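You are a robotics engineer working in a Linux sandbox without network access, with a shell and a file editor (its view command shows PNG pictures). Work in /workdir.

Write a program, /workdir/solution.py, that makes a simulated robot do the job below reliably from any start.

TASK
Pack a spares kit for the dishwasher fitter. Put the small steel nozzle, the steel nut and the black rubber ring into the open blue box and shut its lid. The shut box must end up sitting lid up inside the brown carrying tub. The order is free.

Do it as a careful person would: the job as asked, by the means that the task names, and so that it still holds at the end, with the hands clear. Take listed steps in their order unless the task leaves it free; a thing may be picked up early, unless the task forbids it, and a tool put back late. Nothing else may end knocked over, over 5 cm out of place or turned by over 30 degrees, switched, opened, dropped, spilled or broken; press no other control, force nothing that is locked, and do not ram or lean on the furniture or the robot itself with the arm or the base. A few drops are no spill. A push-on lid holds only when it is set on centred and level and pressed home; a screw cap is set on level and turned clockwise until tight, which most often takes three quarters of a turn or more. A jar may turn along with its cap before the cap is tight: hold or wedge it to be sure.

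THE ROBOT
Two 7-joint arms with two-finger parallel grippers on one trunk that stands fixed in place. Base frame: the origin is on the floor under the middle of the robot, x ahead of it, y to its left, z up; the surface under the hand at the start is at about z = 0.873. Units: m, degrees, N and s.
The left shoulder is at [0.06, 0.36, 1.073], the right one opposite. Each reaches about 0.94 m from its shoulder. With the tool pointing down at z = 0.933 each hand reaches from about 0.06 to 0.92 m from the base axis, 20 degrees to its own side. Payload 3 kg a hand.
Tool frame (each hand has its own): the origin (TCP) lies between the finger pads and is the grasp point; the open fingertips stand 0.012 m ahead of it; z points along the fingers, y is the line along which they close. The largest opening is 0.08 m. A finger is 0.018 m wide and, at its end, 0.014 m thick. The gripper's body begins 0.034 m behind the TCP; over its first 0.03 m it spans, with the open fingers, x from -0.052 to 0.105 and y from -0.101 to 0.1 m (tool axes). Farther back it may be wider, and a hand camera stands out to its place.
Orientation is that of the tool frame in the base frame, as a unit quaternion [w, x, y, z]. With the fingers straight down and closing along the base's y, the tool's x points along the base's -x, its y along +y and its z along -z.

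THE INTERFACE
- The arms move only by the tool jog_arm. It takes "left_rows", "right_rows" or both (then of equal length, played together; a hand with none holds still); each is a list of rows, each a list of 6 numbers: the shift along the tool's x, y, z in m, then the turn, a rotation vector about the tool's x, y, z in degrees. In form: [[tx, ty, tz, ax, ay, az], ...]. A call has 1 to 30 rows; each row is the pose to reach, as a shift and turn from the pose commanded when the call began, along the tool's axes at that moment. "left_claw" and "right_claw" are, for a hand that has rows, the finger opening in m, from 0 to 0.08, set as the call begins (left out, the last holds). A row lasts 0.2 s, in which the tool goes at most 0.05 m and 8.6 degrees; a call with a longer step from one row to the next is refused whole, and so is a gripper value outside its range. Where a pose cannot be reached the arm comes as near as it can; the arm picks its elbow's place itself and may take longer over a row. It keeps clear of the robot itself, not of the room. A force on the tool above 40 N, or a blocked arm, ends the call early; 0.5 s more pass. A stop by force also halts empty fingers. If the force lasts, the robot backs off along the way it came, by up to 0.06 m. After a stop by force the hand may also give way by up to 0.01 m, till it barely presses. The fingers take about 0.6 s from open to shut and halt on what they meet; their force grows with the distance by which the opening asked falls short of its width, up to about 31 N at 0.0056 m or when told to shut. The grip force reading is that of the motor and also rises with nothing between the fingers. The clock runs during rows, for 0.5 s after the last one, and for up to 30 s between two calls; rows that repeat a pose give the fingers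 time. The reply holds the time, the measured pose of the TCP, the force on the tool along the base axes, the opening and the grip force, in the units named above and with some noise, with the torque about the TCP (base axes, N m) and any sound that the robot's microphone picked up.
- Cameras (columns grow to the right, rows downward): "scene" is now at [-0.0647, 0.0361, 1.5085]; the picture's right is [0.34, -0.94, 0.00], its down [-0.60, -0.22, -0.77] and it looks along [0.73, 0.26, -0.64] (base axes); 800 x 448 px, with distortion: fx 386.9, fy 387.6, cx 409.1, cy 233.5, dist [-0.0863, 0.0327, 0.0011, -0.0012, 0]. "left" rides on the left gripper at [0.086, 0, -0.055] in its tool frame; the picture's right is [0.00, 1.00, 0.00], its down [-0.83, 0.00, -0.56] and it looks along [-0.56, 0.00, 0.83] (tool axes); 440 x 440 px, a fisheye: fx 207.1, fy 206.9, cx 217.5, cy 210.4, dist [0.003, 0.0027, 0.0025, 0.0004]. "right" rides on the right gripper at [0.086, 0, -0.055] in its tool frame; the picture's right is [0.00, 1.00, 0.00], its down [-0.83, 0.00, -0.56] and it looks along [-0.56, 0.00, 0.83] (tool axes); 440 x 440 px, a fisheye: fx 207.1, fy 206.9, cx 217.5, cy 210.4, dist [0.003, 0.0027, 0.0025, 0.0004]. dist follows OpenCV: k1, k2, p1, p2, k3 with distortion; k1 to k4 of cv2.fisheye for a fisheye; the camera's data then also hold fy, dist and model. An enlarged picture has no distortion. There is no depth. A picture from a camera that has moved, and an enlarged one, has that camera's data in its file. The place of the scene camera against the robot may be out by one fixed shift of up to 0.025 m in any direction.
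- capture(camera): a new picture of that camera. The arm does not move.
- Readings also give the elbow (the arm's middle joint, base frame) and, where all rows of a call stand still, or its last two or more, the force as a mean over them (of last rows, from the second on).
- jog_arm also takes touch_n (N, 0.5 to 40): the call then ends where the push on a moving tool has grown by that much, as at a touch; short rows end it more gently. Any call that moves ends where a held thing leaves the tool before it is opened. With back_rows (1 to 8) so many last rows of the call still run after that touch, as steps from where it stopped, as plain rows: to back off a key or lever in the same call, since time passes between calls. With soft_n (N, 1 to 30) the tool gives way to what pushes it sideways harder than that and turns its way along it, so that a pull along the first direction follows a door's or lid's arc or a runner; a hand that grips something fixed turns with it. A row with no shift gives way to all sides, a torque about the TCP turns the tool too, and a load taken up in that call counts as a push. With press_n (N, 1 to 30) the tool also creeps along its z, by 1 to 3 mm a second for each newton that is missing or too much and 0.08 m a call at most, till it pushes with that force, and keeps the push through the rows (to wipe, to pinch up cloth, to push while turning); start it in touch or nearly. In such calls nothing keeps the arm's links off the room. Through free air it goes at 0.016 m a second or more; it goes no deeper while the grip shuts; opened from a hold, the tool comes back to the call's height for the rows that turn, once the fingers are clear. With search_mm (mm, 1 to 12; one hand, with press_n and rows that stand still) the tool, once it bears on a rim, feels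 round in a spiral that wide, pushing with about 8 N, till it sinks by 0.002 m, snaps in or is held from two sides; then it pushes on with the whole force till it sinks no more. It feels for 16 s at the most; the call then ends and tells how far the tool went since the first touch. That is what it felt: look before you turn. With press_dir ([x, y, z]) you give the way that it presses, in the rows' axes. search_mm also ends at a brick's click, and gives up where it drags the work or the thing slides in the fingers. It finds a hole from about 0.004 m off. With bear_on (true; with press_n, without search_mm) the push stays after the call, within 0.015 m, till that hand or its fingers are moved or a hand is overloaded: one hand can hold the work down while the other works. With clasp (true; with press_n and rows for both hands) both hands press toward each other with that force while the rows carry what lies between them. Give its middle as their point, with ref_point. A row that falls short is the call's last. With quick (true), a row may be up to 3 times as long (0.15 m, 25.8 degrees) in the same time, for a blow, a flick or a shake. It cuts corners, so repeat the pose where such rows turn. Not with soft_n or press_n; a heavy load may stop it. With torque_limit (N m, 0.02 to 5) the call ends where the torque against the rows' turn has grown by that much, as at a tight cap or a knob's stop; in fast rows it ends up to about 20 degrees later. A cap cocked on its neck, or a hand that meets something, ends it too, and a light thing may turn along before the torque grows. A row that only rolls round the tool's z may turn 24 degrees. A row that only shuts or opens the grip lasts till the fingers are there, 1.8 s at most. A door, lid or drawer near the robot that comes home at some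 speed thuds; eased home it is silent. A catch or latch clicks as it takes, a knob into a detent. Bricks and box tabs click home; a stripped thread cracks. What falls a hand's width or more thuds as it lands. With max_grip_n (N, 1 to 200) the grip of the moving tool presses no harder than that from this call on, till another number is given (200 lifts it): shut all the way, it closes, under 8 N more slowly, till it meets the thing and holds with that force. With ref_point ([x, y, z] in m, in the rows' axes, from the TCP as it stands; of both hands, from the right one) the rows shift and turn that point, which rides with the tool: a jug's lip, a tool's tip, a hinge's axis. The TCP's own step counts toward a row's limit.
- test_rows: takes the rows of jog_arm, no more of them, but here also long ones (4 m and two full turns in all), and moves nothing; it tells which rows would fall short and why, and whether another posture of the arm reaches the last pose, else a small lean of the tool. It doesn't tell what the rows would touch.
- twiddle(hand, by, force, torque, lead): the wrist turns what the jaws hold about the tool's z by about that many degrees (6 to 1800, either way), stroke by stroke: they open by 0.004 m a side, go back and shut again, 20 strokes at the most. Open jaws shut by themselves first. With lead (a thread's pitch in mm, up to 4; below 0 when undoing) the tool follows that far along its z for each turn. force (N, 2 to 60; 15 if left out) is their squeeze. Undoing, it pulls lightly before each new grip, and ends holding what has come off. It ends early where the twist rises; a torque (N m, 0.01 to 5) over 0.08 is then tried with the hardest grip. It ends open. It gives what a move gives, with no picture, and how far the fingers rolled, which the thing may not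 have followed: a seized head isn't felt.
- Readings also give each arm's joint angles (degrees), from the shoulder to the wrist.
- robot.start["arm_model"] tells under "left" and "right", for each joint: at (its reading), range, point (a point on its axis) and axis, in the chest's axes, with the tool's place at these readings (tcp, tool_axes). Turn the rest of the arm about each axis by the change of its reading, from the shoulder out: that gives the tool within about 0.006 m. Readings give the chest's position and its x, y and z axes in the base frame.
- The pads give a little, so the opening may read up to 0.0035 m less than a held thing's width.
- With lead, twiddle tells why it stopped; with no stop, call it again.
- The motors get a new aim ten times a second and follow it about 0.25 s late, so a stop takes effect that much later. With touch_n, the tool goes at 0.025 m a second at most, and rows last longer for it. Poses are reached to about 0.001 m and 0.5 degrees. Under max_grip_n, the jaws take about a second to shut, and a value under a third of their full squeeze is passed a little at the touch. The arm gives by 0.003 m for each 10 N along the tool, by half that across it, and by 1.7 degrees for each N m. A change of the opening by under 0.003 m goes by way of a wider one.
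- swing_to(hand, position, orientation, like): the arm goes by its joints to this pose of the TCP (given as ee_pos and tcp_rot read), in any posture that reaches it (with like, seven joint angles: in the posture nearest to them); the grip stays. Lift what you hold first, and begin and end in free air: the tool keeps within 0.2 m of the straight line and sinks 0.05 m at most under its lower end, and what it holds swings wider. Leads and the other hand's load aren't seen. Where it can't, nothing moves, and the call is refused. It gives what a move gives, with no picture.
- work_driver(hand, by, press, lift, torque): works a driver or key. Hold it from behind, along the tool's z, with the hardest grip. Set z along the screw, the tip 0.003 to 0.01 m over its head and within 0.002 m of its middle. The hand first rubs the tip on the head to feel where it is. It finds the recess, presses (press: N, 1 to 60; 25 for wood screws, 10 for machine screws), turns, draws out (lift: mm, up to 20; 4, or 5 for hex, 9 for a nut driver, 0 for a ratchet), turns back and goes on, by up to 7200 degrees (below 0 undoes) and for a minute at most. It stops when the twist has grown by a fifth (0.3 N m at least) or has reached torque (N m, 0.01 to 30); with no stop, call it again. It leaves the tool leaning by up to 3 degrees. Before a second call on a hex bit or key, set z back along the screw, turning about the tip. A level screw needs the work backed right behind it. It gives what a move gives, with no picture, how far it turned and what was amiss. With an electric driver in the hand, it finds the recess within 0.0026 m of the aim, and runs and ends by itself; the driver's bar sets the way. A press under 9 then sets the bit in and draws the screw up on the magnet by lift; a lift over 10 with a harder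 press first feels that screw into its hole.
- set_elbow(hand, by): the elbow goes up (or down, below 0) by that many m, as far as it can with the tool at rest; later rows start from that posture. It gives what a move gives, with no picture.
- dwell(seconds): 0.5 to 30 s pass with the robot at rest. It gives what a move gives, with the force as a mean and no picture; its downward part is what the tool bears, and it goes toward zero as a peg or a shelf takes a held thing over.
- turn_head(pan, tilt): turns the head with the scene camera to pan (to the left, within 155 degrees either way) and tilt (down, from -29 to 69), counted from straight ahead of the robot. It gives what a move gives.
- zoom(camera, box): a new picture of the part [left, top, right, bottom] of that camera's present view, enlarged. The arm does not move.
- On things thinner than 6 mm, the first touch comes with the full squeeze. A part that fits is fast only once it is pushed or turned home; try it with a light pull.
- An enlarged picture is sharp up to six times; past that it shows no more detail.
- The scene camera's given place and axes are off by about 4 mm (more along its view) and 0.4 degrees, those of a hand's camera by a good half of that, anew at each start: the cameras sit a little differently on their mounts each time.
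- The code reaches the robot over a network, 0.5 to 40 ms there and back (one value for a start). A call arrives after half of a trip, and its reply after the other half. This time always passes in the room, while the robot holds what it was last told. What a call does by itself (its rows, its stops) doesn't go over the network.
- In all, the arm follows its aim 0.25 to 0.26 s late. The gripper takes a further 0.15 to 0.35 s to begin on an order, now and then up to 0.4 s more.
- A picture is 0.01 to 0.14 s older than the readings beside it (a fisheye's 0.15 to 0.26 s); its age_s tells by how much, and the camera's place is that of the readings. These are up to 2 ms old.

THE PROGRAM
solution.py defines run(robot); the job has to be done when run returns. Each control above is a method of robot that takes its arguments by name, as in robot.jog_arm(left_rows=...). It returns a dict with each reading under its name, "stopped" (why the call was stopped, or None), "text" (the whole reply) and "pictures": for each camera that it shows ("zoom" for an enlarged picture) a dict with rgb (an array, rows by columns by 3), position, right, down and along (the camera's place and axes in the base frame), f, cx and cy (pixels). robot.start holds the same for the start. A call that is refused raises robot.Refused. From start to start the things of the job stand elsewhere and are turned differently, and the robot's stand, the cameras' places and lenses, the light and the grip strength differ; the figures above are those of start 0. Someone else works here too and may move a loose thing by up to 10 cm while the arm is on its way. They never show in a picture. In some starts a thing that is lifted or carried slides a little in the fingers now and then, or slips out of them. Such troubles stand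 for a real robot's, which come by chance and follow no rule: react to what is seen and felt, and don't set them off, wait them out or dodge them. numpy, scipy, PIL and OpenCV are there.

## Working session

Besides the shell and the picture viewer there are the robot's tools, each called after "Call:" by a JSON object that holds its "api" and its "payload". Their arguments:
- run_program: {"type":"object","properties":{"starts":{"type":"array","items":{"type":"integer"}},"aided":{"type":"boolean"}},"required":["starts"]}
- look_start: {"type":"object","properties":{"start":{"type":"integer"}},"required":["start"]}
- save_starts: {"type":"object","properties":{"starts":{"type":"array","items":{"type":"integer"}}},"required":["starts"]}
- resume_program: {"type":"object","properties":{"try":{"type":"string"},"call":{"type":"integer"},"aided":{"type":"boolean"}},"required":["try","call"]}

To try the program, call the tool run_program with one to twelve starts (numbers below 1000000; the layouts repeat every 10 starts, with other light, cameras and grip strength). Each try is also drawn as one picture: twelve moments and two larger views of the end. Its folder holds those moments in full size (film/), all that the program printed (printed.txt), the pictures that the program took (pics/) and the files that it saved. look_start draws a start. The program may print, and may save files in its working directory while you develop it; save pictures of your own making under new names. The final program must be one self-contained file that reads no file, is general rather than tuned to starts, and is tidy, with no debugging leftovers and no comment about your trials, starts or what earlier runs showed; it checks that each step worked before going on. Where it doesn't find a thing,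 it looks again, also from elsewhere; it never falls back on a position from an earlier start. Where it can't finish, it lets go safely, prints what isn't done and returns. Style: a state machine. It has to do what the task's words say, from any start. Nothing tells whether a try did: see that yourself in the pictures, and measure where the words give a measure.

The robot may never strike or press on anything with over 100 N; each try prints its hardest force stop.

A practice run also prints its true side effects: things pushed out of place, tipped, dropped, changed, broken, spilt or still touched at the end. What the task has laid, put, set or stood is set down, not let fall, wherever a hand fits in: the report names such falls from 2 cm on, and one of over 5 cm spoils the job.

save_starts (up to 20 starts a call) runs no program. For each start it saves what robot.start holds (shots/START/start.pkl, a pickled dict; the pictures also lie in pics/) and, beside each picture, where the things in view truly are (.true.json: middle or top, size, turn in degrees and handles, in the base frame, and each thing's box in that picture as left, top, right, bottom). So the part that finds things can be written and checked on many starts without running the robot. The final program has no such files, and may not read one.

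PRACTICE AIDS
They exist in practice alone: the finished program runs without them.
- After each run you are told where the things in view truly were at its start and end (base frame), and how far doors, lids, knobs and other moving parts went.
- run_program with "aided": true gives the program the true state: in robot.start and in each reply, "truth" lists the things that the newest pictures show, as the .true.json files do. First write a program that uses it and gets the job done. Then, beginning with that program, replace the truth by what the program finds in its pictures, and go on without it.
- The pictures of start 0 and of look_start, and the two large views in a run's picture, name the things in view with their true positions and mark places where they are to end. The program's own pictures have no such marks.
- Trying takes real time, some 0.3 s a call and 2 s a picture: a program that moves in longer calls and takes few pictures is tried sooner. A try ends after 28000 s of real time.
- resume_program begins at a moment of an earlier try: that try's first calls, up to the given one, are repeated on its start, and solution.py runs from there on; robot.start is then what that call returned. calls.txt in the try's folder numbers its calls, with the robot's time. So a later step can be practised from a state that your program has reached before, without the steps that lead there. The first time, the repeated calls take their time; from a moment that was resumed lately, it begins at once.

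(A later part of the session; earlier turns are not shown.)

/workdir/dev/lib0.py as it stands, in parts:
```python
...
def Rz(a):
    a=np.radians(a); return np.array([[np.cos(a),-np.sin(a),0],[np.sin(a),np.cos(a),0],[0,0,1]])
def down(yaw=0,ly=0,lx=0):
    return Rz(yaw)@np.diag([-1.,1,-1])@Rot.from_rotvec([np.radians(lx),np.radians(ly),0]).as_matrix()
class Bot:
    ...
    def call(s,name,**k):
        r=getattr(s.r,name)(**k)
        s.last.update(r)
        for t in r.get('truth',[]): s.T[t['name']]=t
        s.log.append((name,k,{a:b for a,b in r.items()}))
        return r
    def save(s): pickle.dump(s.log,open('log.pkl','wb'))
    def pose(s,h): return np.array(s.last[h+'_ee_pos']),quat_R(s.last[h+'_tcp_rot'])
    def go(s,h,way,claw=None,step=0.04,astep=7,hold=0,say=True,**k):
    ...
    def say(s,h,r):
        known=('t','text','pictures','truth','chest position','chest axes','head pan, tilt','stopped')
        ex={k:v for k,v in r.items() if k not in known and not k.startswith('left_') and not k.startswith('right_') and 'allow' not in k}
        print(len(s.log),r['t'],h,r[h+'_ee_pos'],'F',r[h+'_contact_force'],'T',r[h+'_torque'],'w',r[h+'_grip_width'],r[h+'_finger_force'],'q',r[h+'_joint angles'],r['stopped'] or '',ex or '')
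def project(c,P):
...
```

View /workdir/pics/a.png

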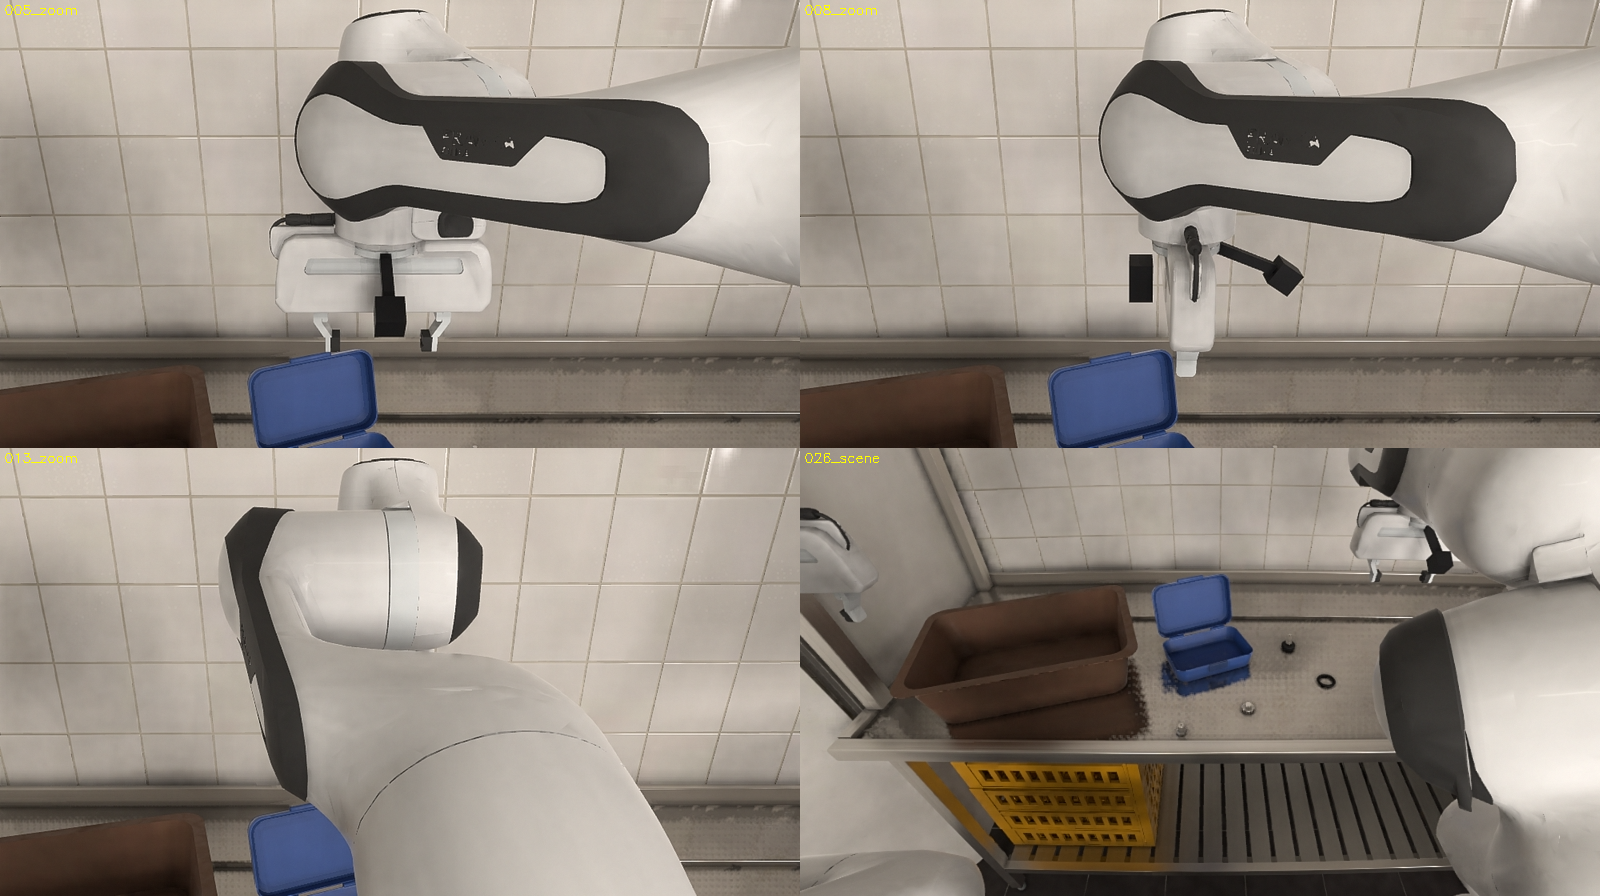

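View /workdir/pics/b.png

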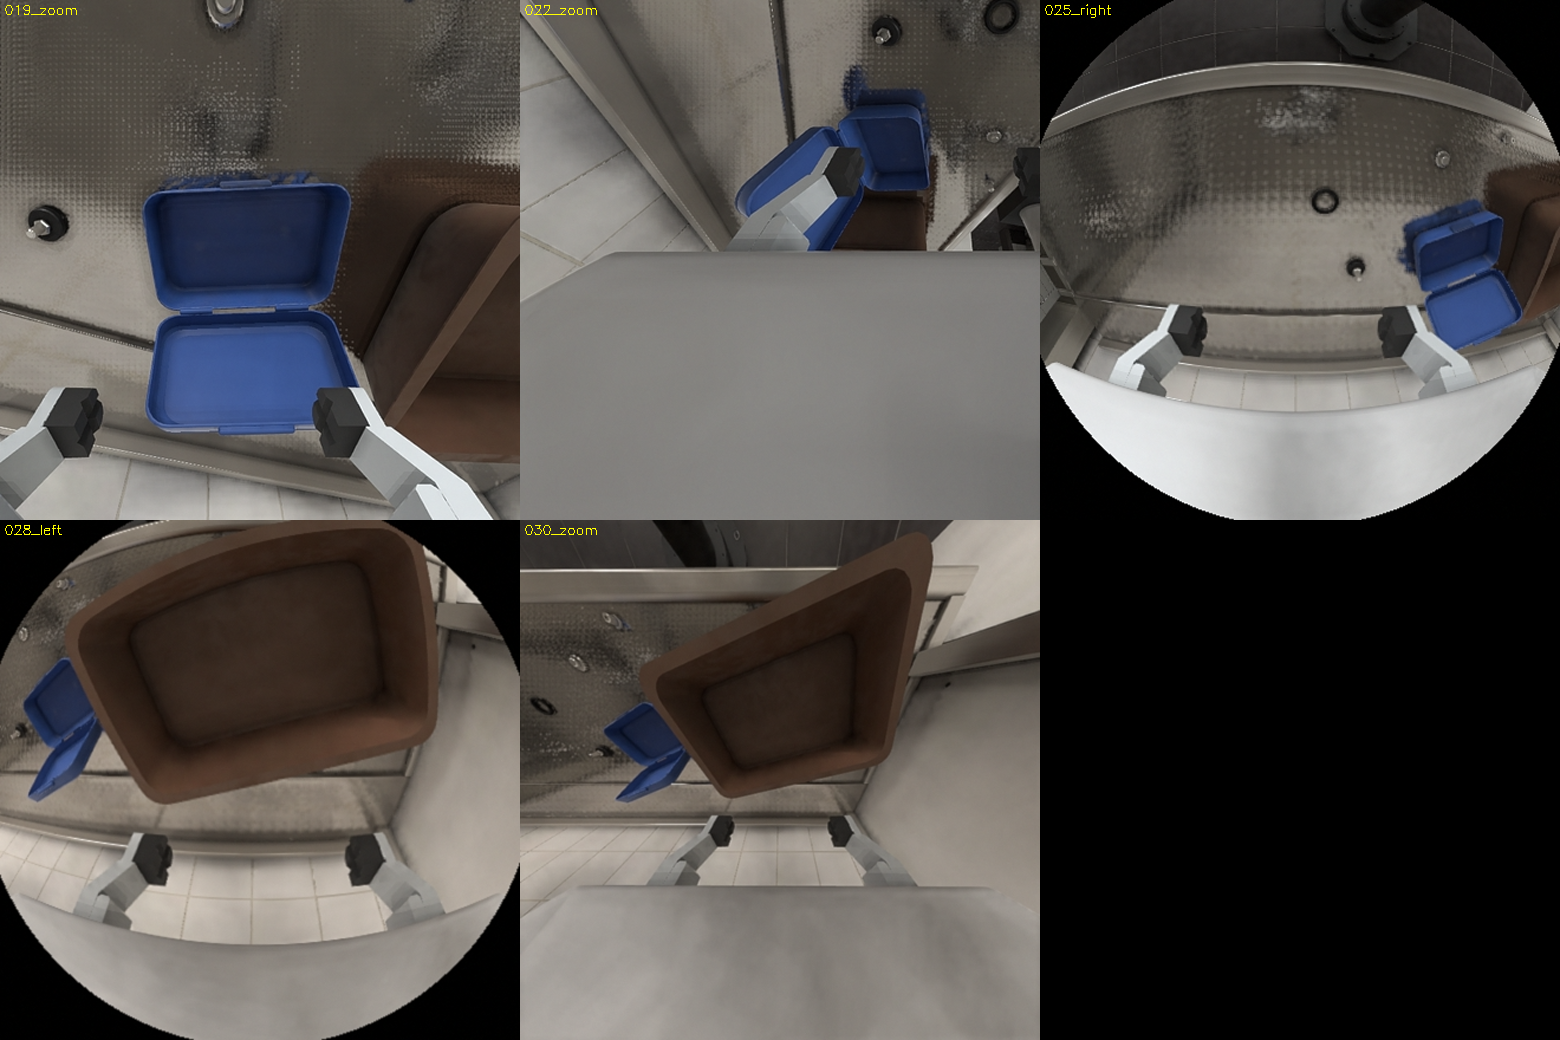

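```bash
cd /workdir; cat > dev/e2.py <<'EOF'
def run(robot):
    b=Bot(robot)
    def box():
        r=b.call('capture',camera='scene')
        t=b.T['lunch box']; l=b.T['lunch box lid']
        print('   BOX',t['centre'],t['yaw'],t['tilt'],t['foot_top_z'],'lid',l['now'],l['pivot'],l['handles'])
        return np.array(t['centre']),t['yaw']
    b.call('turn_head',pan=0,tilt=40)
    b.go('right',[([0.4,-0.45,1.25],down(0))])
    h='left'
    for name,loc,dy in [('front',[0,-0.068],0),('frontoff',[0.05,-0.068],0),('side',[-0.104,0.015],90)]:
        B,yaw=box()
        print(name)
        p=B+Rz(yaw)@np.array([*loc,0]); p[2]=0.902
        R=down(yaw+dy)
        b.go(h,[(p+[0,0,0.2],R)],claw=0.035)
        b.go(h,[(p+[0,0,0.03],R),(p,R)],step=0.02)
        r=b.call('dwell',seconds=2); b.say(h,r)
        b.go(h,[(p,R)],claw=0.0,hold=4)
        box()
        b.go(h,[(p+[0,0,0.04],R)],step=0.01)
        r=b.call('dwell',seconds=2); b.say(h,r)
        box()
        b.call('capture',camera=h)
        r=b.call('dwell',seconds=8); b.say(h,r)
        box()
        b.go(h,[(p,R)],step=0.01)
        b.go(h,[(p,R)],claw=0.035,hold=3)
        b.go(h,[(p+[0,0,0.2],R)])
    B,yaw=box()
    # push the lid
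    def lidpt(a,r,n):
        a=np.radians(a)
        return np.array([B[0],B[1],0.917])+Rz(yaw)@np.array([0,0.071-r*np.cos(a)+n*np.sin(a),r*np.sin(a)+n*np.cos(a)])
    h='right'
    b.go('left',[([0.45,0.4,1.25],down(0))])
    R=down(yaw+90,-15)
    p=lidpt(105,0.13,0.05)
    b.go(h,[([0.6,-0.1,1.2],down(yaw+90)),(p+[0,0,0.08],R),(p,R)],claw=0.0)
    for a in [100,95,90,85,80,70,60,45,30,15]:
        b.go(h,[(lidpt(a,0.13,0.032),R)],step=0.01,hold=2)
        box()
    b.save()
EOF
cat dev/lib0.py dev/e2.py > solution.py
```

```text
(no output)
```

Call:
{"api": "run_program", "payload": {"starts": [2], "aided": true}}

```text
start 2: the program ran to its end; ended at 102 s after 70 calls; force stops 4, the hardest at 60 N; side effects: none; picture: runs/005_start2/film.png
truly, at the start (base frame, m): rinse nozzle middle [0.47, 0.05, 0.885], turned -171.0 degrees; lunch box middle [0.718, -0.005, 0.894], turned -68.0 degrees; wash arm nut middle [0.538, -0.097, 0.881], turned 72.0 degrees; drain seal middle [0.632, -0.299, 0.876], turned 143.0 degrees; clearing tub middle [0.666, 0.424, 0.938], turned -74.0 degrees; lunch box lid middle [0.821, 0.037, 0.983], turned to 105.0 degrees (shut 0.0, open 105.0)
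truly, at the end (base frame, m): rinse nozzle middle [0.47, 0.05, 0.885], turned -171.0 degrees; lunch box middle [0.715, -0.009, 0.894], turned -68.0 degrees; wash arm nut middle [0.538, -0.097, 0.881], turned 72.0 degrees; drain seal middle [0.632, -0.299, 0.876], turned 143.0 degrees; clearing tub middle [0.666, 0.423, 0.938], turned -74.0 degrees; lunch box lid middle [0.818, 0.033, 0.983], turned to 105.0 degrees (shut 0.0, open 105.0); levelling foot middle [0.774, -0.227, 0.894], turned -90.0 degrees
truly, parts that move: lunch box lid turns from 0 (shut) to 105 (open) degrees: 105 at the start, 105 to 105 on the way, 105 at the end
row 4: the arm is stretched; short by 0.01 m and 0.0 degrees)', 'stops so far': '4, the hardest at 60 N'}
   BOX [0.713, -0.01, 0.894] -68.0 0 [0.873, 0.916] lid 105.0 [0.779, 0.017, 0.917] [[0.818, 0.033, 1.054]]
55 91.4 right [0.8073, 0.028, 1.0456] F [-0.5, -0.6, -0.6] T [0.03, 0.01, 0.02] w 0.0 15.9 q [27.8, 62.1, 0.0, 29.2, -1.8, 73.8, 6.2]  {'stops so far': '4, the hardest at 60 N'}
   BOX [0.713, -0.009, 0.896] -68.0 1 [0.873, 0.918] lid 105.0 [0.78, 0.017, 0.917] [[0.822, 0.034, 1.053]]
57 92.7 right [0.7987, 0.0246, 1.0499] F [0.0, 0.8, 0.1] T [0.02, 0.04, 0.01] w 0.0 16.1 q [28.3, 53.5, -1.1, 44.0, -0.4, 67.6, 5.5]  {'stops so far': '4, the hardest at 60 N'}
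   BOX [0.715, -0.009, 0.894] -68.0 0 [0.873, 0.916] lid 105.0 [0.78, 0.018, 0.917] [[0.82, 0.034, 1.054]]
59 94.1 right [0.7878, 0.0192, 1.0499] F [0.1, 0.0, -0.3] T [-0.02, 0.04, 0.01] w 0.0 16.0 q [28.5, 47.8, -1.2, 53.9, -0.5, 63.4, 6.1]  {'stops so far': '4, the hardest at 60 N'}
   BOX [0.715, -0.009, 0.894] -68.0 0 [0.873, 0.916] lid 105.0 [0.78, 0.018, 0.917] [[0.82, 0.034, 1.054]]
61 95.6 right [0.7647, 0.0118, 1.051] F [-0.1, 0.2, 0.7] T [-0.03, 0.01, 0.0] w 0.0 16.2 q [29.1, 40.4, -1.4, 66.3, -1.1, 58.7, 6.7]  {'stops so far': '4, the hardest at 60 N'}
   BOX [0.715, -0.009, 0.894] -68.0 0 [0.873, 0.916] lid 105.0 [0.78, 0.018, 0.917] [[0.82, 0.034, 1.054]]
63 97.2 right [0.7447, 0.0022, 1.0454] F [-0.6, 0.2, 0.1] T [0.0, 0.02, 0.0] w 0.0 16.6 q [29.1, 35.0, -1.2, 76.2, -0.9, 54.0, 6.7]  {'stops so far': '4, the hardest at 60 N'}
   BOX [0.715, -0.009, 0.894] -68.0 0 [0.873, 0.916] lid 105.0 [0.78, 0.018, 0.917] [[0.82, 0.034, 1.054]]
65 98.9 right [0.7145, -0.0092, 1.0316] F [0.0, -0.5, -0.3] T [-0.02, 0.0, 0.02] w 0.0 16.4 q [29.3, 28.9, -1.1, 88.1, -1.2, 48.1, 6.8]  {'stops so far': '4, the hardest at 60 N'}
   BOX [0.715, -0.009, 0.894] -68.0 0 [0.873, 0.916] lid 105.0 [0.78, 0.018, 0.917] [[0.82, 0.034, 1.054]]
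67 100.7 right [0.6891, -0.0199, 1.0093] F [0.4, 0.0, 0.3] T [0.01, -0.02, -0.04] w 0.0 16.1 q [29.9, 25.2, -1.4, 97.3, -2.1, 42.8, 8.3]  {'stops so far': '4, the hardest at 60 N'}
   BOX [0.715, -0.009, 0.894] -68.0 0 [0.873, 0.916] lid 105.0 [0.78, 0.018, 0.917] [[0.82, 0.034, 1.054]]
69 102.4 right [0.6701, -0.0268, 0.9815] F [0.6, 1.1, -0.3] T [-0.02, 0.0, 0.01] w 0.0 16.3 q [29.9, 23.7, -1.2, 104.2, -2.0, 37.1, 8.6]  {'stops so far': '4, the hardest at 60 N'}
   BOX [0.715, -0.009, 0.894] -68.0 0 [0.873, 0.916] lid 105.0 [0.78, 0.018, 0.917] [[0.82, 0.034, 1.054]]
```

```bash
cd /workdir; cut -c1-330 runs/005_start2/printed.txt | head -62 | sed "s/'stops so far[^}]*//"
```

```text
2 3.6 right [0.4, -0.4503, 1.2513] F [-0.2, 0.0, -0.6] T [-0.02, 0.04, 0.02] w 0.0799 0.1 q [6.8, -38.0, -14.8, 126.2, -8.8, 90.8, -5.1]  
   BOX [0.718, -0.005, 0.894] -68.0 0 [0.873, 0.916] lid 105.0 [0.784, 0.022, 0.917] [[0.823, 0.038, 1.054]]
front
4 6.2 left [0.655, -0.0298, 1.1031] F [-0.6, 0.5, 0.3] T [0.0, -0.01, -0.01] w 0.0352 0.2 q [21.4, 31.5, 16.9, 70.4, -8.8, 79.6, -30.5]  
5 8.9 left [0.6558, -0.0306, 0.9005] F [0.1, 0.6, -0.3] T [-0.02, -0.01, -0.01] w 0.0352 0.1 q [21.5, 40.4, 14.9, 86.2, -11.9, 54.8, -28.1]  
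6 11.4 left [0.6559, -0.0305, 0.9006] F [-0.4, 0.1, -1.0] T [-0.03, 0.01, 0.02] w 0.0352 0.1 q [21.4, 40.4, 14.9, 86.3, -11.9, 54.8, -28.1]  
7 12.9 left [0.6551, -0.0301, 0.9026] F [0.7, 1.3, 1.6] T [0.18, -0.34, 0.05] w 0.0048 21.0 q [21.7, 39.9, 14.7, 86.8, -12.3, 54.3, -27.7]  
   BOX [0.716, -0.006, 0.895] -68.0 0 [0.873, 0.917] lid 105.0 [0.782, 0.021, 0.917] [[0.822, 0.038, 1.054]]
9 14.3 left [0.6543, -0.031, 0.9413] F [-1.5, -0.6, -2.9] T [-0.08, 0.25, -0.02] w 0.003 20.5 q [20.7, 37.5, 16.0, 84.8, -10.3, 59.6, -29.5]  
10 16.8 left [0.6546, -0.031, 0.9414] F [-0.9, -0.3, -2.4] T [-0.06, 0.24, -0.01] w 0.003 20.8 q [20.7, 37.5, 16.0, 84.8, -10.4, 59.6, -29.5]  
   BOX [0.714, -0.008, 0.924] -68.0 9 [0.892, 0.957] lid 105.0 [0.782, 0.019, 0.936] [[0.842, 0.043, 1.064]]
13 25.3 left [0.6546, -0.031, 0.9414] F [-0.7, -0.9, -1.8] T [-0.08, 0.2, 0.05] w 0.003 21.6 q [20.7, 37.5, 16.0, 84.8, -10.4, 59.6, -29.5]  
   BOX [0.714, -0.008, 0.924] -68.0 9 [0.892, 0.957] lid 105.0 [0.782, 0.019, 0.936] [[0.842, 0.043, 1.064]]
15 26.7 left [0.6554, -0.0312, 0.9048] F [-0.4, -1.6, 3.4] T [0.14, -0.34, -0.01] w 0.0042 20.2 q [21.9, 39.6, 14.5, 87.0, -12.8, 54.0, -27.6]  
16 28.0 left [0.6544, -0.0305, 0.8998] F [0.1, -0.3, -0.4] T [0.01, -0.01, -0.01] w 0.0351 0.0 q [21.1, 40.9, 15.3, 85.3, -11.0, 56.3, -28.4]  
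17 29.7 left [0.6557, -0.0286, 1.1018] F [0.0, 0.5, 0.9] T [-0.02, 0.06, 0.01] w 0.0351 0.1 q [20.9, 30.9, 17.1, 71.7, -8.6, 78.3, -30.6]  
   BOX [0.716, -0.008, 0.894] -68.0 0 [0.873, 0.916] lid 105.0 [0.782, 0.019, 0.917] [[0.821, 0.035, 1.054]]
frontoff
19 31.4 left [0.671, -0.0792, 1.1015] F [0.2, 0.7, -0.4] T [0.0, 0.0, 0.01] w 0.0351 0.1 q [27.4, 44.1, 16.3, 49.7, -11.5, 87.4, -28.2]  
20 34.1 left [0.6718, -0.0795, 0.9013] F [-0.6, 0.7, 0.2] T [-0.01, -0.02, 0.01] w 0.0351 0.1 q [25.6, 49.1, 15.0, 70.8, -13.0, 61.8, -26.3]  
21 36.6 left [0.6719, -0.0794, 0.9013] F [-0.5, 0.4, 0.7] T [0.02, -0.02, -0.03] w 0.0351 0.1 q [25.6, 49.1, 15.0, 70.9, -13.0, 61.8, -26.3]  
22 38.1 left [0.6717, -0.0794, 0.9035] F [1.1, 0.5, 2.4] T [0.14, -0.33, -0.1] w 0.0048 20.7 q [25.5, 48.6, 15.1, 71.4, -13.0, 61.3, -26.4]  
   BOX [0.714, -0.009, 0.895] -68.0 0 [0.873, 0.917] lid 105.0 [0.78, 0.018, 0.917] [[0.821, 0.034, 1.054]]
24 39.5 left [0.6713, -0.0804, 0.9411] F [0.5, 0.1, -2.6] T [-0.2, 0.21, -0.01] w 0.0028 21.4 q [25.4, 47.0, 15.7, 68.5, -11.9, 66.8, -27.0]  
25 42.0 left [0.6715, -0.0802, 0.9411] F [0.9, 0.3, -2.2] T [-0.22, 0.21, 0.0] w 0.0028 20.7 q [25.3, 47.0, 15.7, 68.5, -11.9, 66.8, -27.0]  
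   BOX [0.712, -0.01, 0.923] -68.0 9 [0.89, 0.956] lid 105.0 [0.78, 0.018, 0.935] [[0.84, 0.041, 1.063]]
28 50.5 left [0.6715, -0.0802, 0.9411] F [-0.2, 0.6, -2.5] T [-0.23, 0.17, -0.01] w 0.0028 20.9 q [25.3, 47.0, 15.7, 68.5, -11.9, 66.8, -27.0]  
   BOX [0.712, -0.01, 0.923] -68.0 9 [0.89, 0.956] lid 105.0 [0.78, 0.018, 0.935] [[0.84, 0.041, 1.063]]
30 51.9 left [0.6715, -0.0813, 0.9049] F [-1.3, -0.4, 3.1] T [0.18, -0.31, 0.01] w 0.0042 20.8 q [26.1, 48.3, 14.5, 71.8, -13.8, 60.8, -25.4]  
31 53.9 left [0.6716, -0.08, 0.8994] F [-0.1, -0.4, 0.5] T [0.02, -0.01, 0.02] w 0.0351 0.0 q [25.0, 49.9, 15.6, 69.8, -11.9, 62.7, -27.1]  
32 55.6 left [0.6708, -0.0799, 1.1014] F [0.1, -0.3, -1.3] T [-0.02, 0.04, -0.02] w 0.0351 0.2 q [27.4, 43.8, 16.2, 50.2, -11.1, 87.0, -28.3]  
   BOX [0.713, -0.01, 0.894] -68.0 0 [0.873, 0.916] lid 105.0 [0.779, 0.017, 0.917] [[0.818, 0.033, 1.054]]
side
34 58.8 left [0.6871, 0.0925, 1.1031] F [-0.2, -0.9, 0.0] T [-0.01, 0.01, -0.01] w 0.0351 0.2 q [21.6, 23.2, 1.8, 82.0, -0.7, 74.5, 45.6]  
35 61.0 left [0.6876, 0.0927, 0.9686] F [-1.4, -0.8, 1.6] T [0.08, 0.0, 0.09] w 0.0351 0.1 q [21.7, 28.9, 1.7, 93.2, -1.3, 57.9, 45.8] stopped in row 9 (left hand): the force on the tool passed its limit at 40 N (the readings are from after the stop); the commanded pose is now the measured one {
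36 63.5 left [0.6878, 0.093, 0.9689] F [0.5, 0.0, -0.5] T [0.02, 0.01, 0.01] w 0.0351 0.1 q [21.6, 28.8, 1.7, 93.4, -1.1, 57.6, 45.6]  {}
37 64.4 left [0.6896, 0.0933, 0.9649] F [0.1, -0.5, -0.3] T [0.02, -0.04, -0.01] w 0.0 15.3 q [23.1, 30.4, 0.6, 91.0, -3.7, 60.3, 47.8] stopped in row 3 (left hand): the force on the tool passed its limit at 42 N (the readings are from after the stop); the commanded pose is now the measured one {
   BOX [0.713, -0.01, 0.894] -68.0 0 [0.873, 0.916] lid 105.0 [0.779, 0.017, 0.917] [[0.818, 0.033, 1.054]]
39 65.6 left [0.6899, 0.0927, 0.9652] F [1.5, -0.8, 36.5] T [2.53, 1.29, -0.06] w 0.0351 0.1 q [22.9, 30.4, 0.7, 91.1, -3.4, 59.8, 47.6]  {}
40 68.1 left [0.6899, 0.0929, 0.9649] F [0.3, -1.3, 35.3] T [2.41, 1.21, -0.07] w 0.0351 0.0 q [23.0, 30.5, 0.7, 91.0, -3.5, 60.0, 47.7]  {}
   BOX [0.713, -0.01, 0.894] -68.0 0 [0.873, 0.916] lid 105.0 [0.779, 0.017, 0.917] [[0.818, 0.033, 1.054]]
43 76.7 left [0.6899, 0.093, 0.9649] F [1.0, -0.5, 37.0] T [2.42, 1.2, -0.01] w 0.0351 0.0 q [23.0, 30.5, 0.7, 91.0, -3.5, 60.0, 47.8]  {}
   BOX [0.713, -0.01, 0.894] -68.0 0 [0.873, 0.916] lid 105.0 [0.779, 0.017, 0.917] [[0.818, 0.033, 1.054]]
45 77.5 left [0.6912, 0.093, 0.9637] F [-0.5, -0.6, 1.4] T [0.09, 0.06, 0.06] w 0.0351 0.0 q [23.5, 31.0, 0.3, 90.1, -4.2, 61.0, 48.3] stopped in row 2 (left hand): the force on the tool passed its limit at 47 N (the readings are from after the stop); the commanded pose is now the measured one {
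46 78.4 left [0.6939, 0.0912, 0.9652] F [2.5, -1.4, 2.1] T [0.06, 0.13, 0.02] w 0.0351 0.0 q [24.4, 31.8, -0.3, 88.4, -5.5, 62.6, 49.2] stopped in row 2 (left hand): the force on the tool passed its limit at 60 N (the readings are from after the stop); the commanded pose is now the measured one {
47 79.8 left [0.6853, 0.0976, 1.0997] F [0.8, 0.4, 0.2] T [0.03, -0.02, 0.01] w 0.0351 0.2 q [20.8, 21.5, 1.8, 85.3, 1.1, 71.4, 44.2]  {}
   BOX [0.713, -0.01, 0.894] -68.0 0 [0.873, 0.916] lid 105.0 [0.779, 0.017, 0.917] [[0.818, 0.033, 1.054]]
49 82.5 left [0.449, 0.4004, 1.2502] F [0.3, -0.6, -0.9] T [0.0, 0.03, -0.02] w 0.0351 0.0 q [8.8, -30.3, -10.9, 121.6, -5.4, 88.2, -0.7]  {}
50 86.7 right [0.7707, -0.0015, 1.1385] F [-1.3, -0.5, 0.3] T [0.01, 0.03, 0.01] w 0.0 16.6 q [26.2, 55.1, 2.4, 26.1, -2.6, 88.7, 5.4]  {'right hand out of reach, approached as far as the arm can': 'row 17 (row 17: the arm is stretched; short by 0.024 m and 1.0 degrees)', }
51 87.8 right [0.7779, 0.0035, 1.1227] F [-0.5, 0.5, 1.0] T [0.01, 0.04, -0.01] w 0.0 15.7 q [26.6, 57.5, 2.0, 24.4, -2.7, 87.3, 5.5]  {'right hand out of reach, approached as far as the arm can': 'row 3 (row 3: the arm is stretched; short by 0.011 m and 0.0 degrees)', }
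   BOX [0.713, -0.01, 0.894] -68.0 0 [0.873, 0.916] lid 105.0 [0.779, 0.017, 0.917] [[0.818, 0.033, 1.054]]
53 89.1 right [0.7885, 0.0111, 1.0996] F [0.0, -0.6, 1.0] T [-0.02, 0.0, 0.02] w 0.0 16.1 q [26.8, 59.0, 1.5, 25.6, -2.4, 83.3, 5.6]  {'right hand out of reach, approached as far as the arm can': 'row 4 (row 4: the arm is stretched; short by 0.01 m and 0.0 degrees)', }
   BOX [0.713, -0.01, 0.894] -68.0 0 [0.873, 0.916] lid 105.0 [0.779, 0.017, 0.917] [[0.818, 0.033, 1.054]]
55 91.4 right [0.8073, 0.028, 1.0456] F [-0.5, -0.6, -0.6] T [0.03, 0.01, 0.02] w 0.0 15.9 q [27.8, 62.1, 0.0, 29.2, -1.8, 73.8, 6.2]  {}
   BOX [0.713, -0.009, 0.896] -68.0 1 [0.873, 0.918] lid 105.0 [0.78, 0.017, 0.917] [[0.822, 0.034, 1.053]]
57 92.7 right [0.7987, 0.0246, 1.0499] F [0.0, 0.8, 0.1] T [0.02, 0.04, 0.01] w 0.0 16.1 q [28.3, 53.5, -1.1, 44.0, -0.4, 67.6, 5.5]  {}
   BOX [0.715, -0.009, 0.894] -68.0 0 [0.873, 0.916] lid 105.0 [0.78, 0.018, 0.917] [[0.82, 0.034, 1.054]]
59 94.1 right [0.7878, 0.0192, 1.0499] F [0.1, 0.0, -0.3] T [-0.02, 0.04, 0.01] w 0.0 16.0 q [28.5, 47.8, -1.2, 53.9, -0.5, 63.4, 6.1]  {}
   BOX [0.715, -0.009, 0.894] -68.0 0 [0.873, 0.916] lid 105.0 [0.78, 0.018, 0.917] [[0.82, 0.034, 1.054]]
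61 95.6 right [0.7647, 0.0118, 1.051] F [-0.1, 0.2, 0.7] T [-0.03, 0.01, 0.0] w 0.0 16.2 q [29.1, 40.4, -1.4, 66.3, -1.1, 58.7, 6.7]  {}
   BOX [0.715, -0.009, 0.894] -68.0 0 [0.873, 0.916] lid 105.0 [0.78, 0.018, 0.917] [[0.82, 0.034, 1.054]]
63 97.2 right [0.7447, 0.0022, 1.0454] F [-0.6, 0.2, 0.1] T [0.0, 0.02, 0.0] w 0.0 16.6 q [29.1, 35.0, -1.2, 76.2, -0.9, 54.0, 6.7]  {}
```

View /workdir/runs/005_start2/film.png

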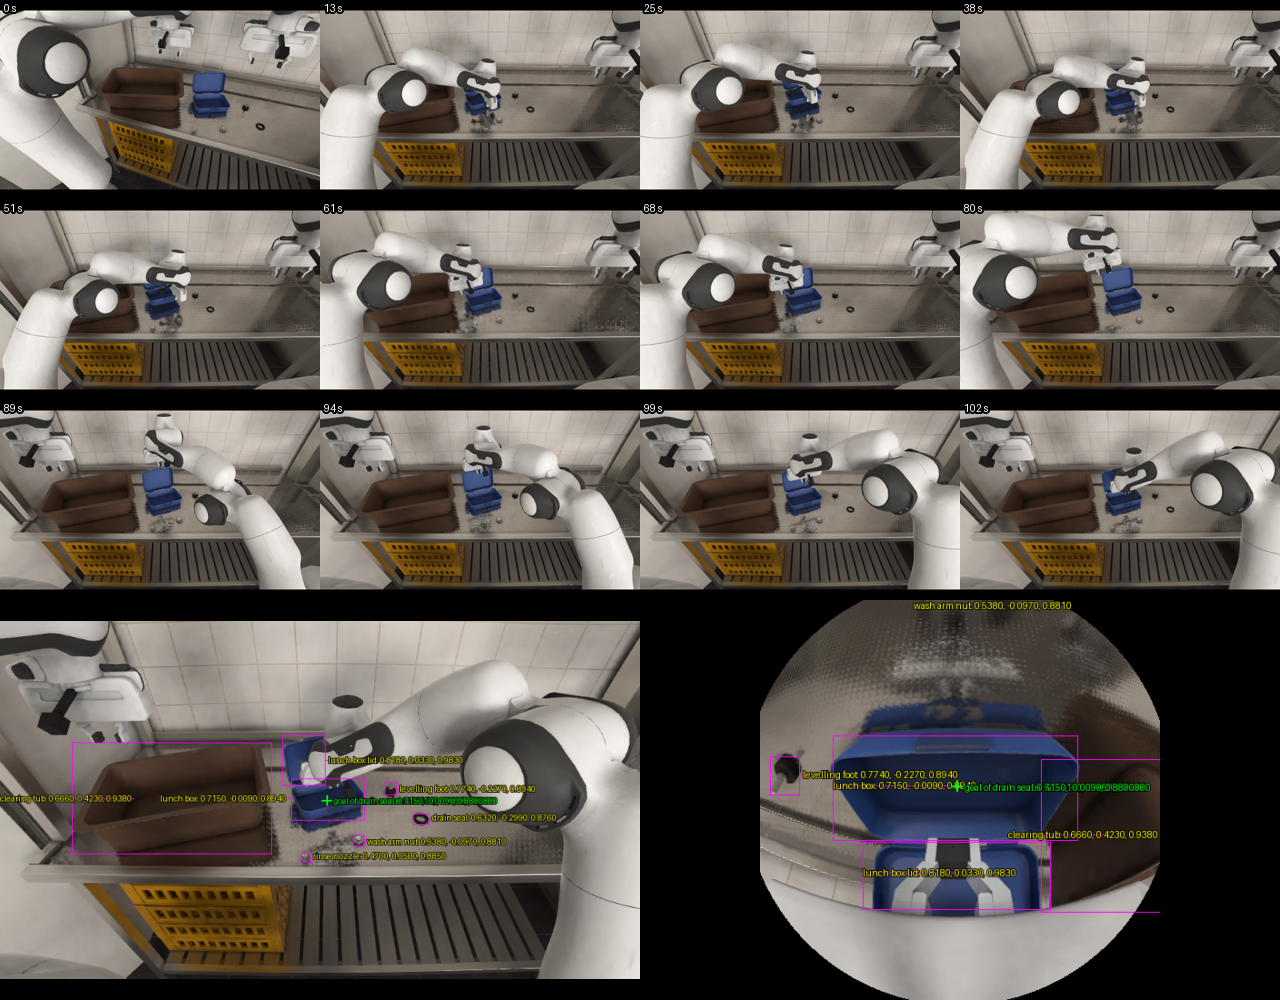

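```bash
cd /workdir; cat > dev/e3.py <<'EOF'
def run(robot):
    b=Bot(robot)
    def box():
        r=b.call('capture',camera='scene')
        t=b.T['lunch box']; l=b.T['lunch box lid']
        print('   BOX',t['centre'],t['yaw'],t['tilt'],t['foot_top_z'],'lid',l['now'],l['pivot'],l['handles'])
        return np.array(t['centre']),t['yaw']
    def go(*a,**k):
        r=b.go(*a,**k)
        if r['stopped'] and 'touch_n' not in k: b.save(); raise SystemExit
        return r
    b.call('turn_head',pan=-10,tilt=40)
    go('left',[([0.4,0.4,1.25],down(0))])
    h='right'
    for name,w,dy in [('wash arm nut',0.05,0.05),('rinse nozzle',0.04,-0.05),('drain seal',0.07,0)]:
        B,yaw=box()
        p=np.array(b.T[name]['centre']); p[2]=0.887; R=down(0)
        go(h,[(p+[0,0,0.2],R),(p+[0,0,0.03],R)],claw=w,say=False)
        r=b.call('dwell',seconds=2); b.say(h,r)
        go(h,[(p+[0,0,-0.006],R)],step=0.003,touch_n=3)
        p[2]=b.pose(h)[0][2]+0.0015
        go(h,[(p,R)])
        go(h,[(p,R)],claw=0.0,hold=4)
        go(h,[(p+[0,0,0.07],R)],step=0.02)
        r=b.call('dwell',seconds=3); b.say(h,r)
        b.call('capture',camera=h)
        R=down(yaw+180+90 if 0 else yaw+180)
        q=B+Rz(yaw)@np.array([dy,-0.015,0]); q[2]=0.889
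        R=down(yaw+90)
        go(h,[(q+[0,0,0.07],R),(q+[0,0,0.012],R)],step=0.03)
        go(h,[(q+[0,0,-0.01],R)],step=0.003,touch_n=3)
        q=b.pose(h)[0]
        go(h,[(q,R)],claw=b.last[h+'_grip_width']+0.012,hold=3)
        go(h,[(q+[0,0,0.2],R)],say=False)
        b.call('capture',camera=h); print(b.T[name])
    for name,loc,dy,lx,z in [('front',[0,-0.066],180,0,0.902),('front lean',[0,-0.066],180,-9,0.902),('front shallow',[0,-0.067],180,-9,0.908),('side',[0.102,0.02],270,-9,0.902)]:
        B,yaw=box()
        print(name)
        p=B+Rz(yaw)@np.array([*loc,0]); p[2]=z
        R=down(yaw+dy,0,lx)
        print(R[:,2],p-B)
        if np.dot(R[:2,2],(B-p)[:2])<0: R=down(yaw+dy,0,-lx)
        go(h,[(p+[0,0,0.2],R)],claw=0.03,say=False)
        go(h,[(p-0.04*R[:,2],R),(p,R)],step=0.02)
        go(h,[(p,R)],claw=0.0,hold=4)
        box()
        go(h,[(p+[0,0,0.04],R)],step=0.01)
        r=b.call('dwell',seconds=2); b.say(h,r)
        box()
        go(h,[(p+[0,0,0.09],R),(p+[0,0,0.04],R),(p+[0,0,0.09],R),(p+[0,0,0.04],R)],step=0.03)
        box()
        go(h,[(p,R)],step=0.01)
        go(h,[(p,R)],claw=0.03,hold=3)
        go(h,[(p-0.04*R[:,2],R),(p+[0,0,0.2],R)],say=False)
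    B,yaw=box()
    def lidpt(a,r,n):
        a=np.radians(a)
        return np.array([B[0],B[1],0.917])+Rz(yaw)@np.array([0,0.071-r*np.cos(a)+n*np.sin(a),r*np.sin(a)+n*np.cos(a)])
    R=down(yaw+90)
    p=lidpt(105,0.135,0.05)
    go(h,[(p+[0,0,0.08],R),(p,R)],claw=0.0)
    for a in [100,95,90,85,80,70,60,45,30,15]:
        go(h,[(lidpt(a,0.13,0.034),R)],step=0.01,hold=2)
        box()
    b.save()
EOF
cat dev/lib0.py dev/e3.py > solution.py
```

```text
(no output)
```

Call:
{"api": "run_program", "payload": {"starts": [9], "aided": true}}

```text
start 9: the program ran to its end; ended at 31 s after 18 calls; force stops 1, the hardest at 40 N; side effects: none; picture: runs/006_start9/film.png
truly, at the start (base frame, m): rinse nozzle middle [0.468, -0.004, 0.885], turned -125.0 degrees; lunch box middle [0.668, -0.237, 0.894], turned -145.0 degrees; wash arm nut middle [0.474, -0.185, 0.881], turned 169.0 degrees; drain seal middle [0.543, -0.45, 0.876], turned -25.0 degrees; clearing tub middle [0.537, 0.293, 0.938], turned -89.0 degrees; lunch box lid middle [0.733, -0.328, 0.983], turned to 105.0 degrees (shut 0.0, open 105.0)
truly, at the end (base frame, m): rinse nozzle middle [0.468, -0.004, 0.885], turned -125.0 degrees; lunch box middle [0.668, -0.237, 0.894], turned -145.0 degrees; wash arm nut middle [0.619, -0.254, 0.885], turned 113.0 degrees; drain seal middle [0.543, -0.45, 0.876], turned -25.0 degrees; clearing tub middle [0.537, 0.294, 0.938], turned -89.0 degrees; lunch box lid middle [0.733, -0.328, 0.983], turned to 105.0 degrees (shut 0.0, open 105.0)
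truly, parts that move: lunch box lid turns from 0 (shut) to 105 (open) degrees: 105 at the start, 105 to 105 on the way, 105 at the end
2 3.6 left [0.4013, 0.4008, 1.2478] F [-0.4, -0.7, -0.4] T [0.04, 0.0, -0.02] w 0.0802 0.1 q [17.4, -40.0, -16.2, 127.7, -10.2, 91.1, 4.5]  
   BOX [0.668, -0.237, 0.894] -145.0 0 [0.873, 0.916] lid 105.0 [0.709, -0.295, 0.917] [[0.734, -0.33, 1.054]]
5 9.3 right [0.4718, -0.1833, 0.916] F [-0.6, -0.3, 1.0] T [-0.01, -0.01, 0.01] w 0.0501 0.1 q [3.9, -1.8, 19.4, 146.9, 1.0, 34.8, 22.5]  
6 12.5 right [0.4752, -0.1864, 0.8853] F [-1.7, 0.0, -0.3] T [0.02, -0.01, 0.03] w 0.0501 0.1 q [3.6, 3.2, 18.8, 147.1, -2.1, 29.9, 24.2] stopped in row 12 (right hand): the force on the tool changed by as much as was asked; the commanded pose now lies on the row's line, as far along as the tool got {'stopped in row 12 (right hand)': "the force on the tool changed by as much as was asked; the commanded pose now lies on the row's line, as far along as the tool got"}
7 13.2 right [0.4745, -0.1847, 0.8865] F [0.1, 0.1, 1.5] T [-0.02, 0.04, 0.03] w 0.0501 0.0 q [3.7, 3.0, 18.9, 147.1, -2.0, 30.0, 24.3]  
8 15.3 right [0.4735, -0.1845, 0.8864] F [-0.4, -0.3, -0.5] T [0.02, -0.01, -0.01] w 0.0287 23.7 q [3.8, 2.9, 19.0, 147.3, -1.9, 30.0, 24.4]  
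9 16.7 right [0.4737, -0.1861, 0.957] F [-0.2, -0.5, -0.5] T [0.01, 0.01, -0.03] w 0.0287 23.4 q [4.3, -7.2, 18.8, 145.3, 3.5, 41.7, 20.3]  
10 20.2 right [0.4738, -0.186, 0.9571] F [0.4, 0.3, -0.3] T [0.02, -0.01, 0.0] w 0.0287 23.9 q [4.2, -7.2, 18.8, 145.3, 3.5, 41.6, 20.3]  
12 22.8 right [0.6205, -0.2538, 0.9028] F [-0.7, -0.8, -0.3] T [0.0, 0.02, 0.0] w 0.0287 24.1 q [-0.1, 17.5, 10.9, 122.7, -4.8, 40.1, 68.8]  
13 24.4 right [0.6183, -0.2532, 0.8904] F [-0.1, -0.1, -0.7] T [0.04, 0.02, 0.01] w 0.0287 23.9 q [0.3, 18.6, 10.6, 123.3, -5.2, 38.6, 69.6] stopped in row 6 (right hand): the force on the tool changed by as much as was asked; the commanded pose now lies on the row's line, as far along as the tool got {'stopped in row 6 (right hand)': "the force on the tool changed by as much as was asked; the commanded pose now lies on the row's line, as far along as the tool got"}
14 25.8 right [0.6183, -0.2532, 0.8903] F [0.0, 0.0, -1.4] T [-0.01, -0.01, 0.0] w 0.0406 0.0 q [0.3, 18.6, 10.6, 123.3, -5.2, 38.6, 69.6]  
{'name': 'wash arm nut', 'centre': [0.619, -0.254, 0.885], 'size': [0.03, 0.03, 0.017], 'yaw': 113.0, 'tilt': 0, 'foot_top_z': [0.877, 0.894]}
   BOX [0.668, -0.237, 0.894] -145.0 0 [0.873, 0.916] lid 105.0 [0.709, -0.295, 0.917] [[0.734, -0.33, 1.054]]
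```

```bash
cd /workdir; python3 - <<'EOF'
s=open('dev/e3.py').read()
s=s.replace("p[2]=0.887; R=down(0)\n","p[2]=0.887; R=down(0)\n        if 'nozzle' in name: R=down(90,-18); p[2]+=0.003; p+=0.0\n")
s=s.replace("go(h,[(p+[0,0,0.2],R),(p+[0,0,0.03],R)],claw=w,say=False)","go(h,[(p+[0,0,0.2],R),(p+[0,0,0.03],R)],claw=w)")
s=s.replace("R=down(yaw+90)\n        go(h,[(q+[0,0,0.07],R)","R=down(yaw+90)\n        if 'nozzle' in name: R=down(yaw+180,-18); q[2]+=0.004\n        go(h,[(q+[0,0,0.07],R)")
open('dev/e3.py','w').write(s)
s=open('dev/lib0.py').read()
s=s.replace("and 'allow' not in k}","and 'allow' not in k and 'stop' not in k}").replace("r['stopped'] or '',","(r['stopped'] or '')[:75],")
open('dev/lib0.py','w').write(s)
EOF
python3 -c "
exec(open('dev/lib0.py').read()); print(down(90,-18))"
cat dev/lib0.py dev/e3.py > solution.py
```

```text
[[-5.82354159e-17 -1.00000000e+00  1.89218337e-17]
 [-9.51056516e-01  6.12323400e-17  3.09016994e-01]
 [-3.09016994e-01  0.00000000e+00 -9.51056516e-01]]
```

Call:
{"api": "run_program", "payload": {"starts": [9], "aided": true}}

```text
start 9: the program ran to its end; ended at 80 s after 46 calls; force stops 1, the hardest at 40 N; side effects: seal was dropped, not set down; picture: runs/007_start9/film.png
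truly, at the start (base frame, m): rinse nozzle middle [0.468, -0.004, 0.885], turned -125.0 degrees; lunch box middle [0.668, -0.237, 0.894], turned -145.0 degrees; wash arm nut middle [0.474, -0.185, 0.881], turned 169.0 degrees; drain seal middle [0.543, -0.45, 0.876], turned -25.0 degrees; clearing tub middle [0.537, 0.293, 0.938], turned -89.0 degrees; lunch box lid middle [0.733, -0.328, 0.983], turned to 105.0 degrees (shut 0.0, open 105.0)
truly, at the end (base frame, m): rinse nozzle middle [0.703, -0.19, 0.889], turned -178.0 degrees; lunch box middle [0.673, -0.232, 0.894], turned -143.0 degrees; wash arm nut middle [0.616, -0.254, 0.885], turned 110.0 degrees; drain seal middle [0.642, -0.193, 0.893], turned 36.0 degrees; clearing tub middle [0.537, 0.293, 0.938], turned -89.0 degrees; lunch box lid middle [0.74, -0.321, 0.983], turned to 105.0 degrees (shut 0.0, open 105.0); levelling foot middle [0.674, -0.471, 0.894], turned -90.0 degrees
truly, parts that move: lunch box lid turns from 0 (shut) to 105 (open) degrees: 105 at the start, 105 to 105 on the way, 105 at the end
-34.0]  
27 51.3 right [0.6999, -0.196, 0.8932] F [-0.5, -0.6, 0.9] T [-0.12, -0.03, -0.02] w 0.0205 24.2 q [13.6, 26.8, 0.9, 115.0, 15.1, 21.9, -33.9] stopped in row 7 (right hand): the force on the tool changed by as much as  
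28 52.6 right [0.6997, -0.196, 0.8935] F [0.1, -0.1, 2.9] T [-0.2, -0.05, 0.02] w 0.0326 0.0 q [13.4, 26.8, 1.0, 114.9, 15.3, 22.4, -34.0]  
{'name': 'rinse nozzle', 'centre': [0.7, -0.195, 0.889], 'size': [0.022, 0.022, 0.024], 'yaw': -180.0, 'tilt': 0, 'foot_top_z': [0.877, 0.901]}
   BOX [0.668, -0.237, 0.894] -145.0 0 [0.873, 0.916] lid 105.0 [0.709, -0.295, 0.917] [[0.734, -0.33, 1.054]]
32 57.4 right [0.5441, -0.4507, 0.9179] F [-1.0, 1.2, 1.0] T [-0.03, -0.07, 0.01] w 0.0696 0.1 q [1.1, 4.6, -11.6, 138.4, 2.0, 37.0, -12.5]  
33 59.9 right [0.5443, -0.4506, 0.918] F [0.2, -0.3, 0.4] T [0.0, 0.0, 0.02] w 0.0696 0.0 q [1.1, 4.6, -11.6, 138.4, 2.0, 37.0, -12.4]  
34 63.1 right [0.543, -0.4478, 0.8855] F [-0.5, 0.1, -0.1] T [0.02, -0.01, -0.04] w 0.0696 0.0 q [1.2, 8.7, -11.2, 139.3, 2.9, 32.2, -12.1] stopped in row 13 (right hand): the force on the tool passed its limit at 4 
35 63.8 right [0.5427, -0.45, 0.8877] F [0.1, 0.3, 0.2] T [0.0, 0.01, -0.01] w 0.0696 0.1 q [1.1, 8.4, -11.3, 139.3, 2.7, 32.5, -12.2]  
36 65.8 right [0.5438, -0.4497, 0.8868] F [0.3, 0.1, 0.0] T [-0.02, -0.01, 0.0] w 0.0275 22.3 q [0.9, 8.6, -11.1, 139.1, 3.4, 32.5, -13.3]  
37 67.2 right [0.5435, -0.4493, 0.9569] F [0.7, 0.3, 0.4] T [0.03, -0.01, 0.03] w 0.0275 22.4 q [1.1, -0.2, -11.5, 137.4, -0.5, 42.6, -9.8]  
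38 70.7 right [0.5434, -0.4492, 0.9568] F [-0.2, -0.4, 0.2] T [0.04, -0.02, -0.03] w 0.0275 22.3 q [1.1, -0.2, -11.5, 137.4, -0.5, 42.5, -9.8]  
40 73.5 right [0.6581, -0.2246, 0.9009] F [-0.4, 0.5, -0.5] T [-0.03, 0.01, 0.02] w 0.0275 21.8 q [16.4, 23.5, -3.9, 113.0, 2.6, 43.7, 65.4]  
41 75.2 right [0.6587, -0.2246, 0.8905] F [1.0, 0.2, -0.1] T [-0.01, 0.02, 0.03] w 0.0275 23.5 q [16.5, 24.7, -3.9, 113.0, 2.8, 42.6, 65.8] stopped in row 6 (right hand): the force on the tool changed by as much as  
42 77.0 right [0.6585, -0.2245, 0.8907] F [0.3, 0.5, -0.5] T [-0.01, -0.01, -0.01] w 0.0395 0.9 q [16.7, 24.5, -4.1, 113.4, 2.6, 41.9, 66.4]  
{'name': 'drain seal', 'centre': [0.656, -0.226, 1.08], 'size': [0.052, 0.045, 0.01], 'yaw': -79.0, 'tilt': 1, 'foot_top_z': [1.075, 1.085]}
   BOX [0.673, -0.232, 0.894] -143.0 0 [0.873, 0.916] lid 105.0 [0.716, -0.288, 0.917] [[0.741, -0.323, 1.054]]
front
[ 0.  0. -1.] [-0.03971979  0.05270994  0.008     ]
```

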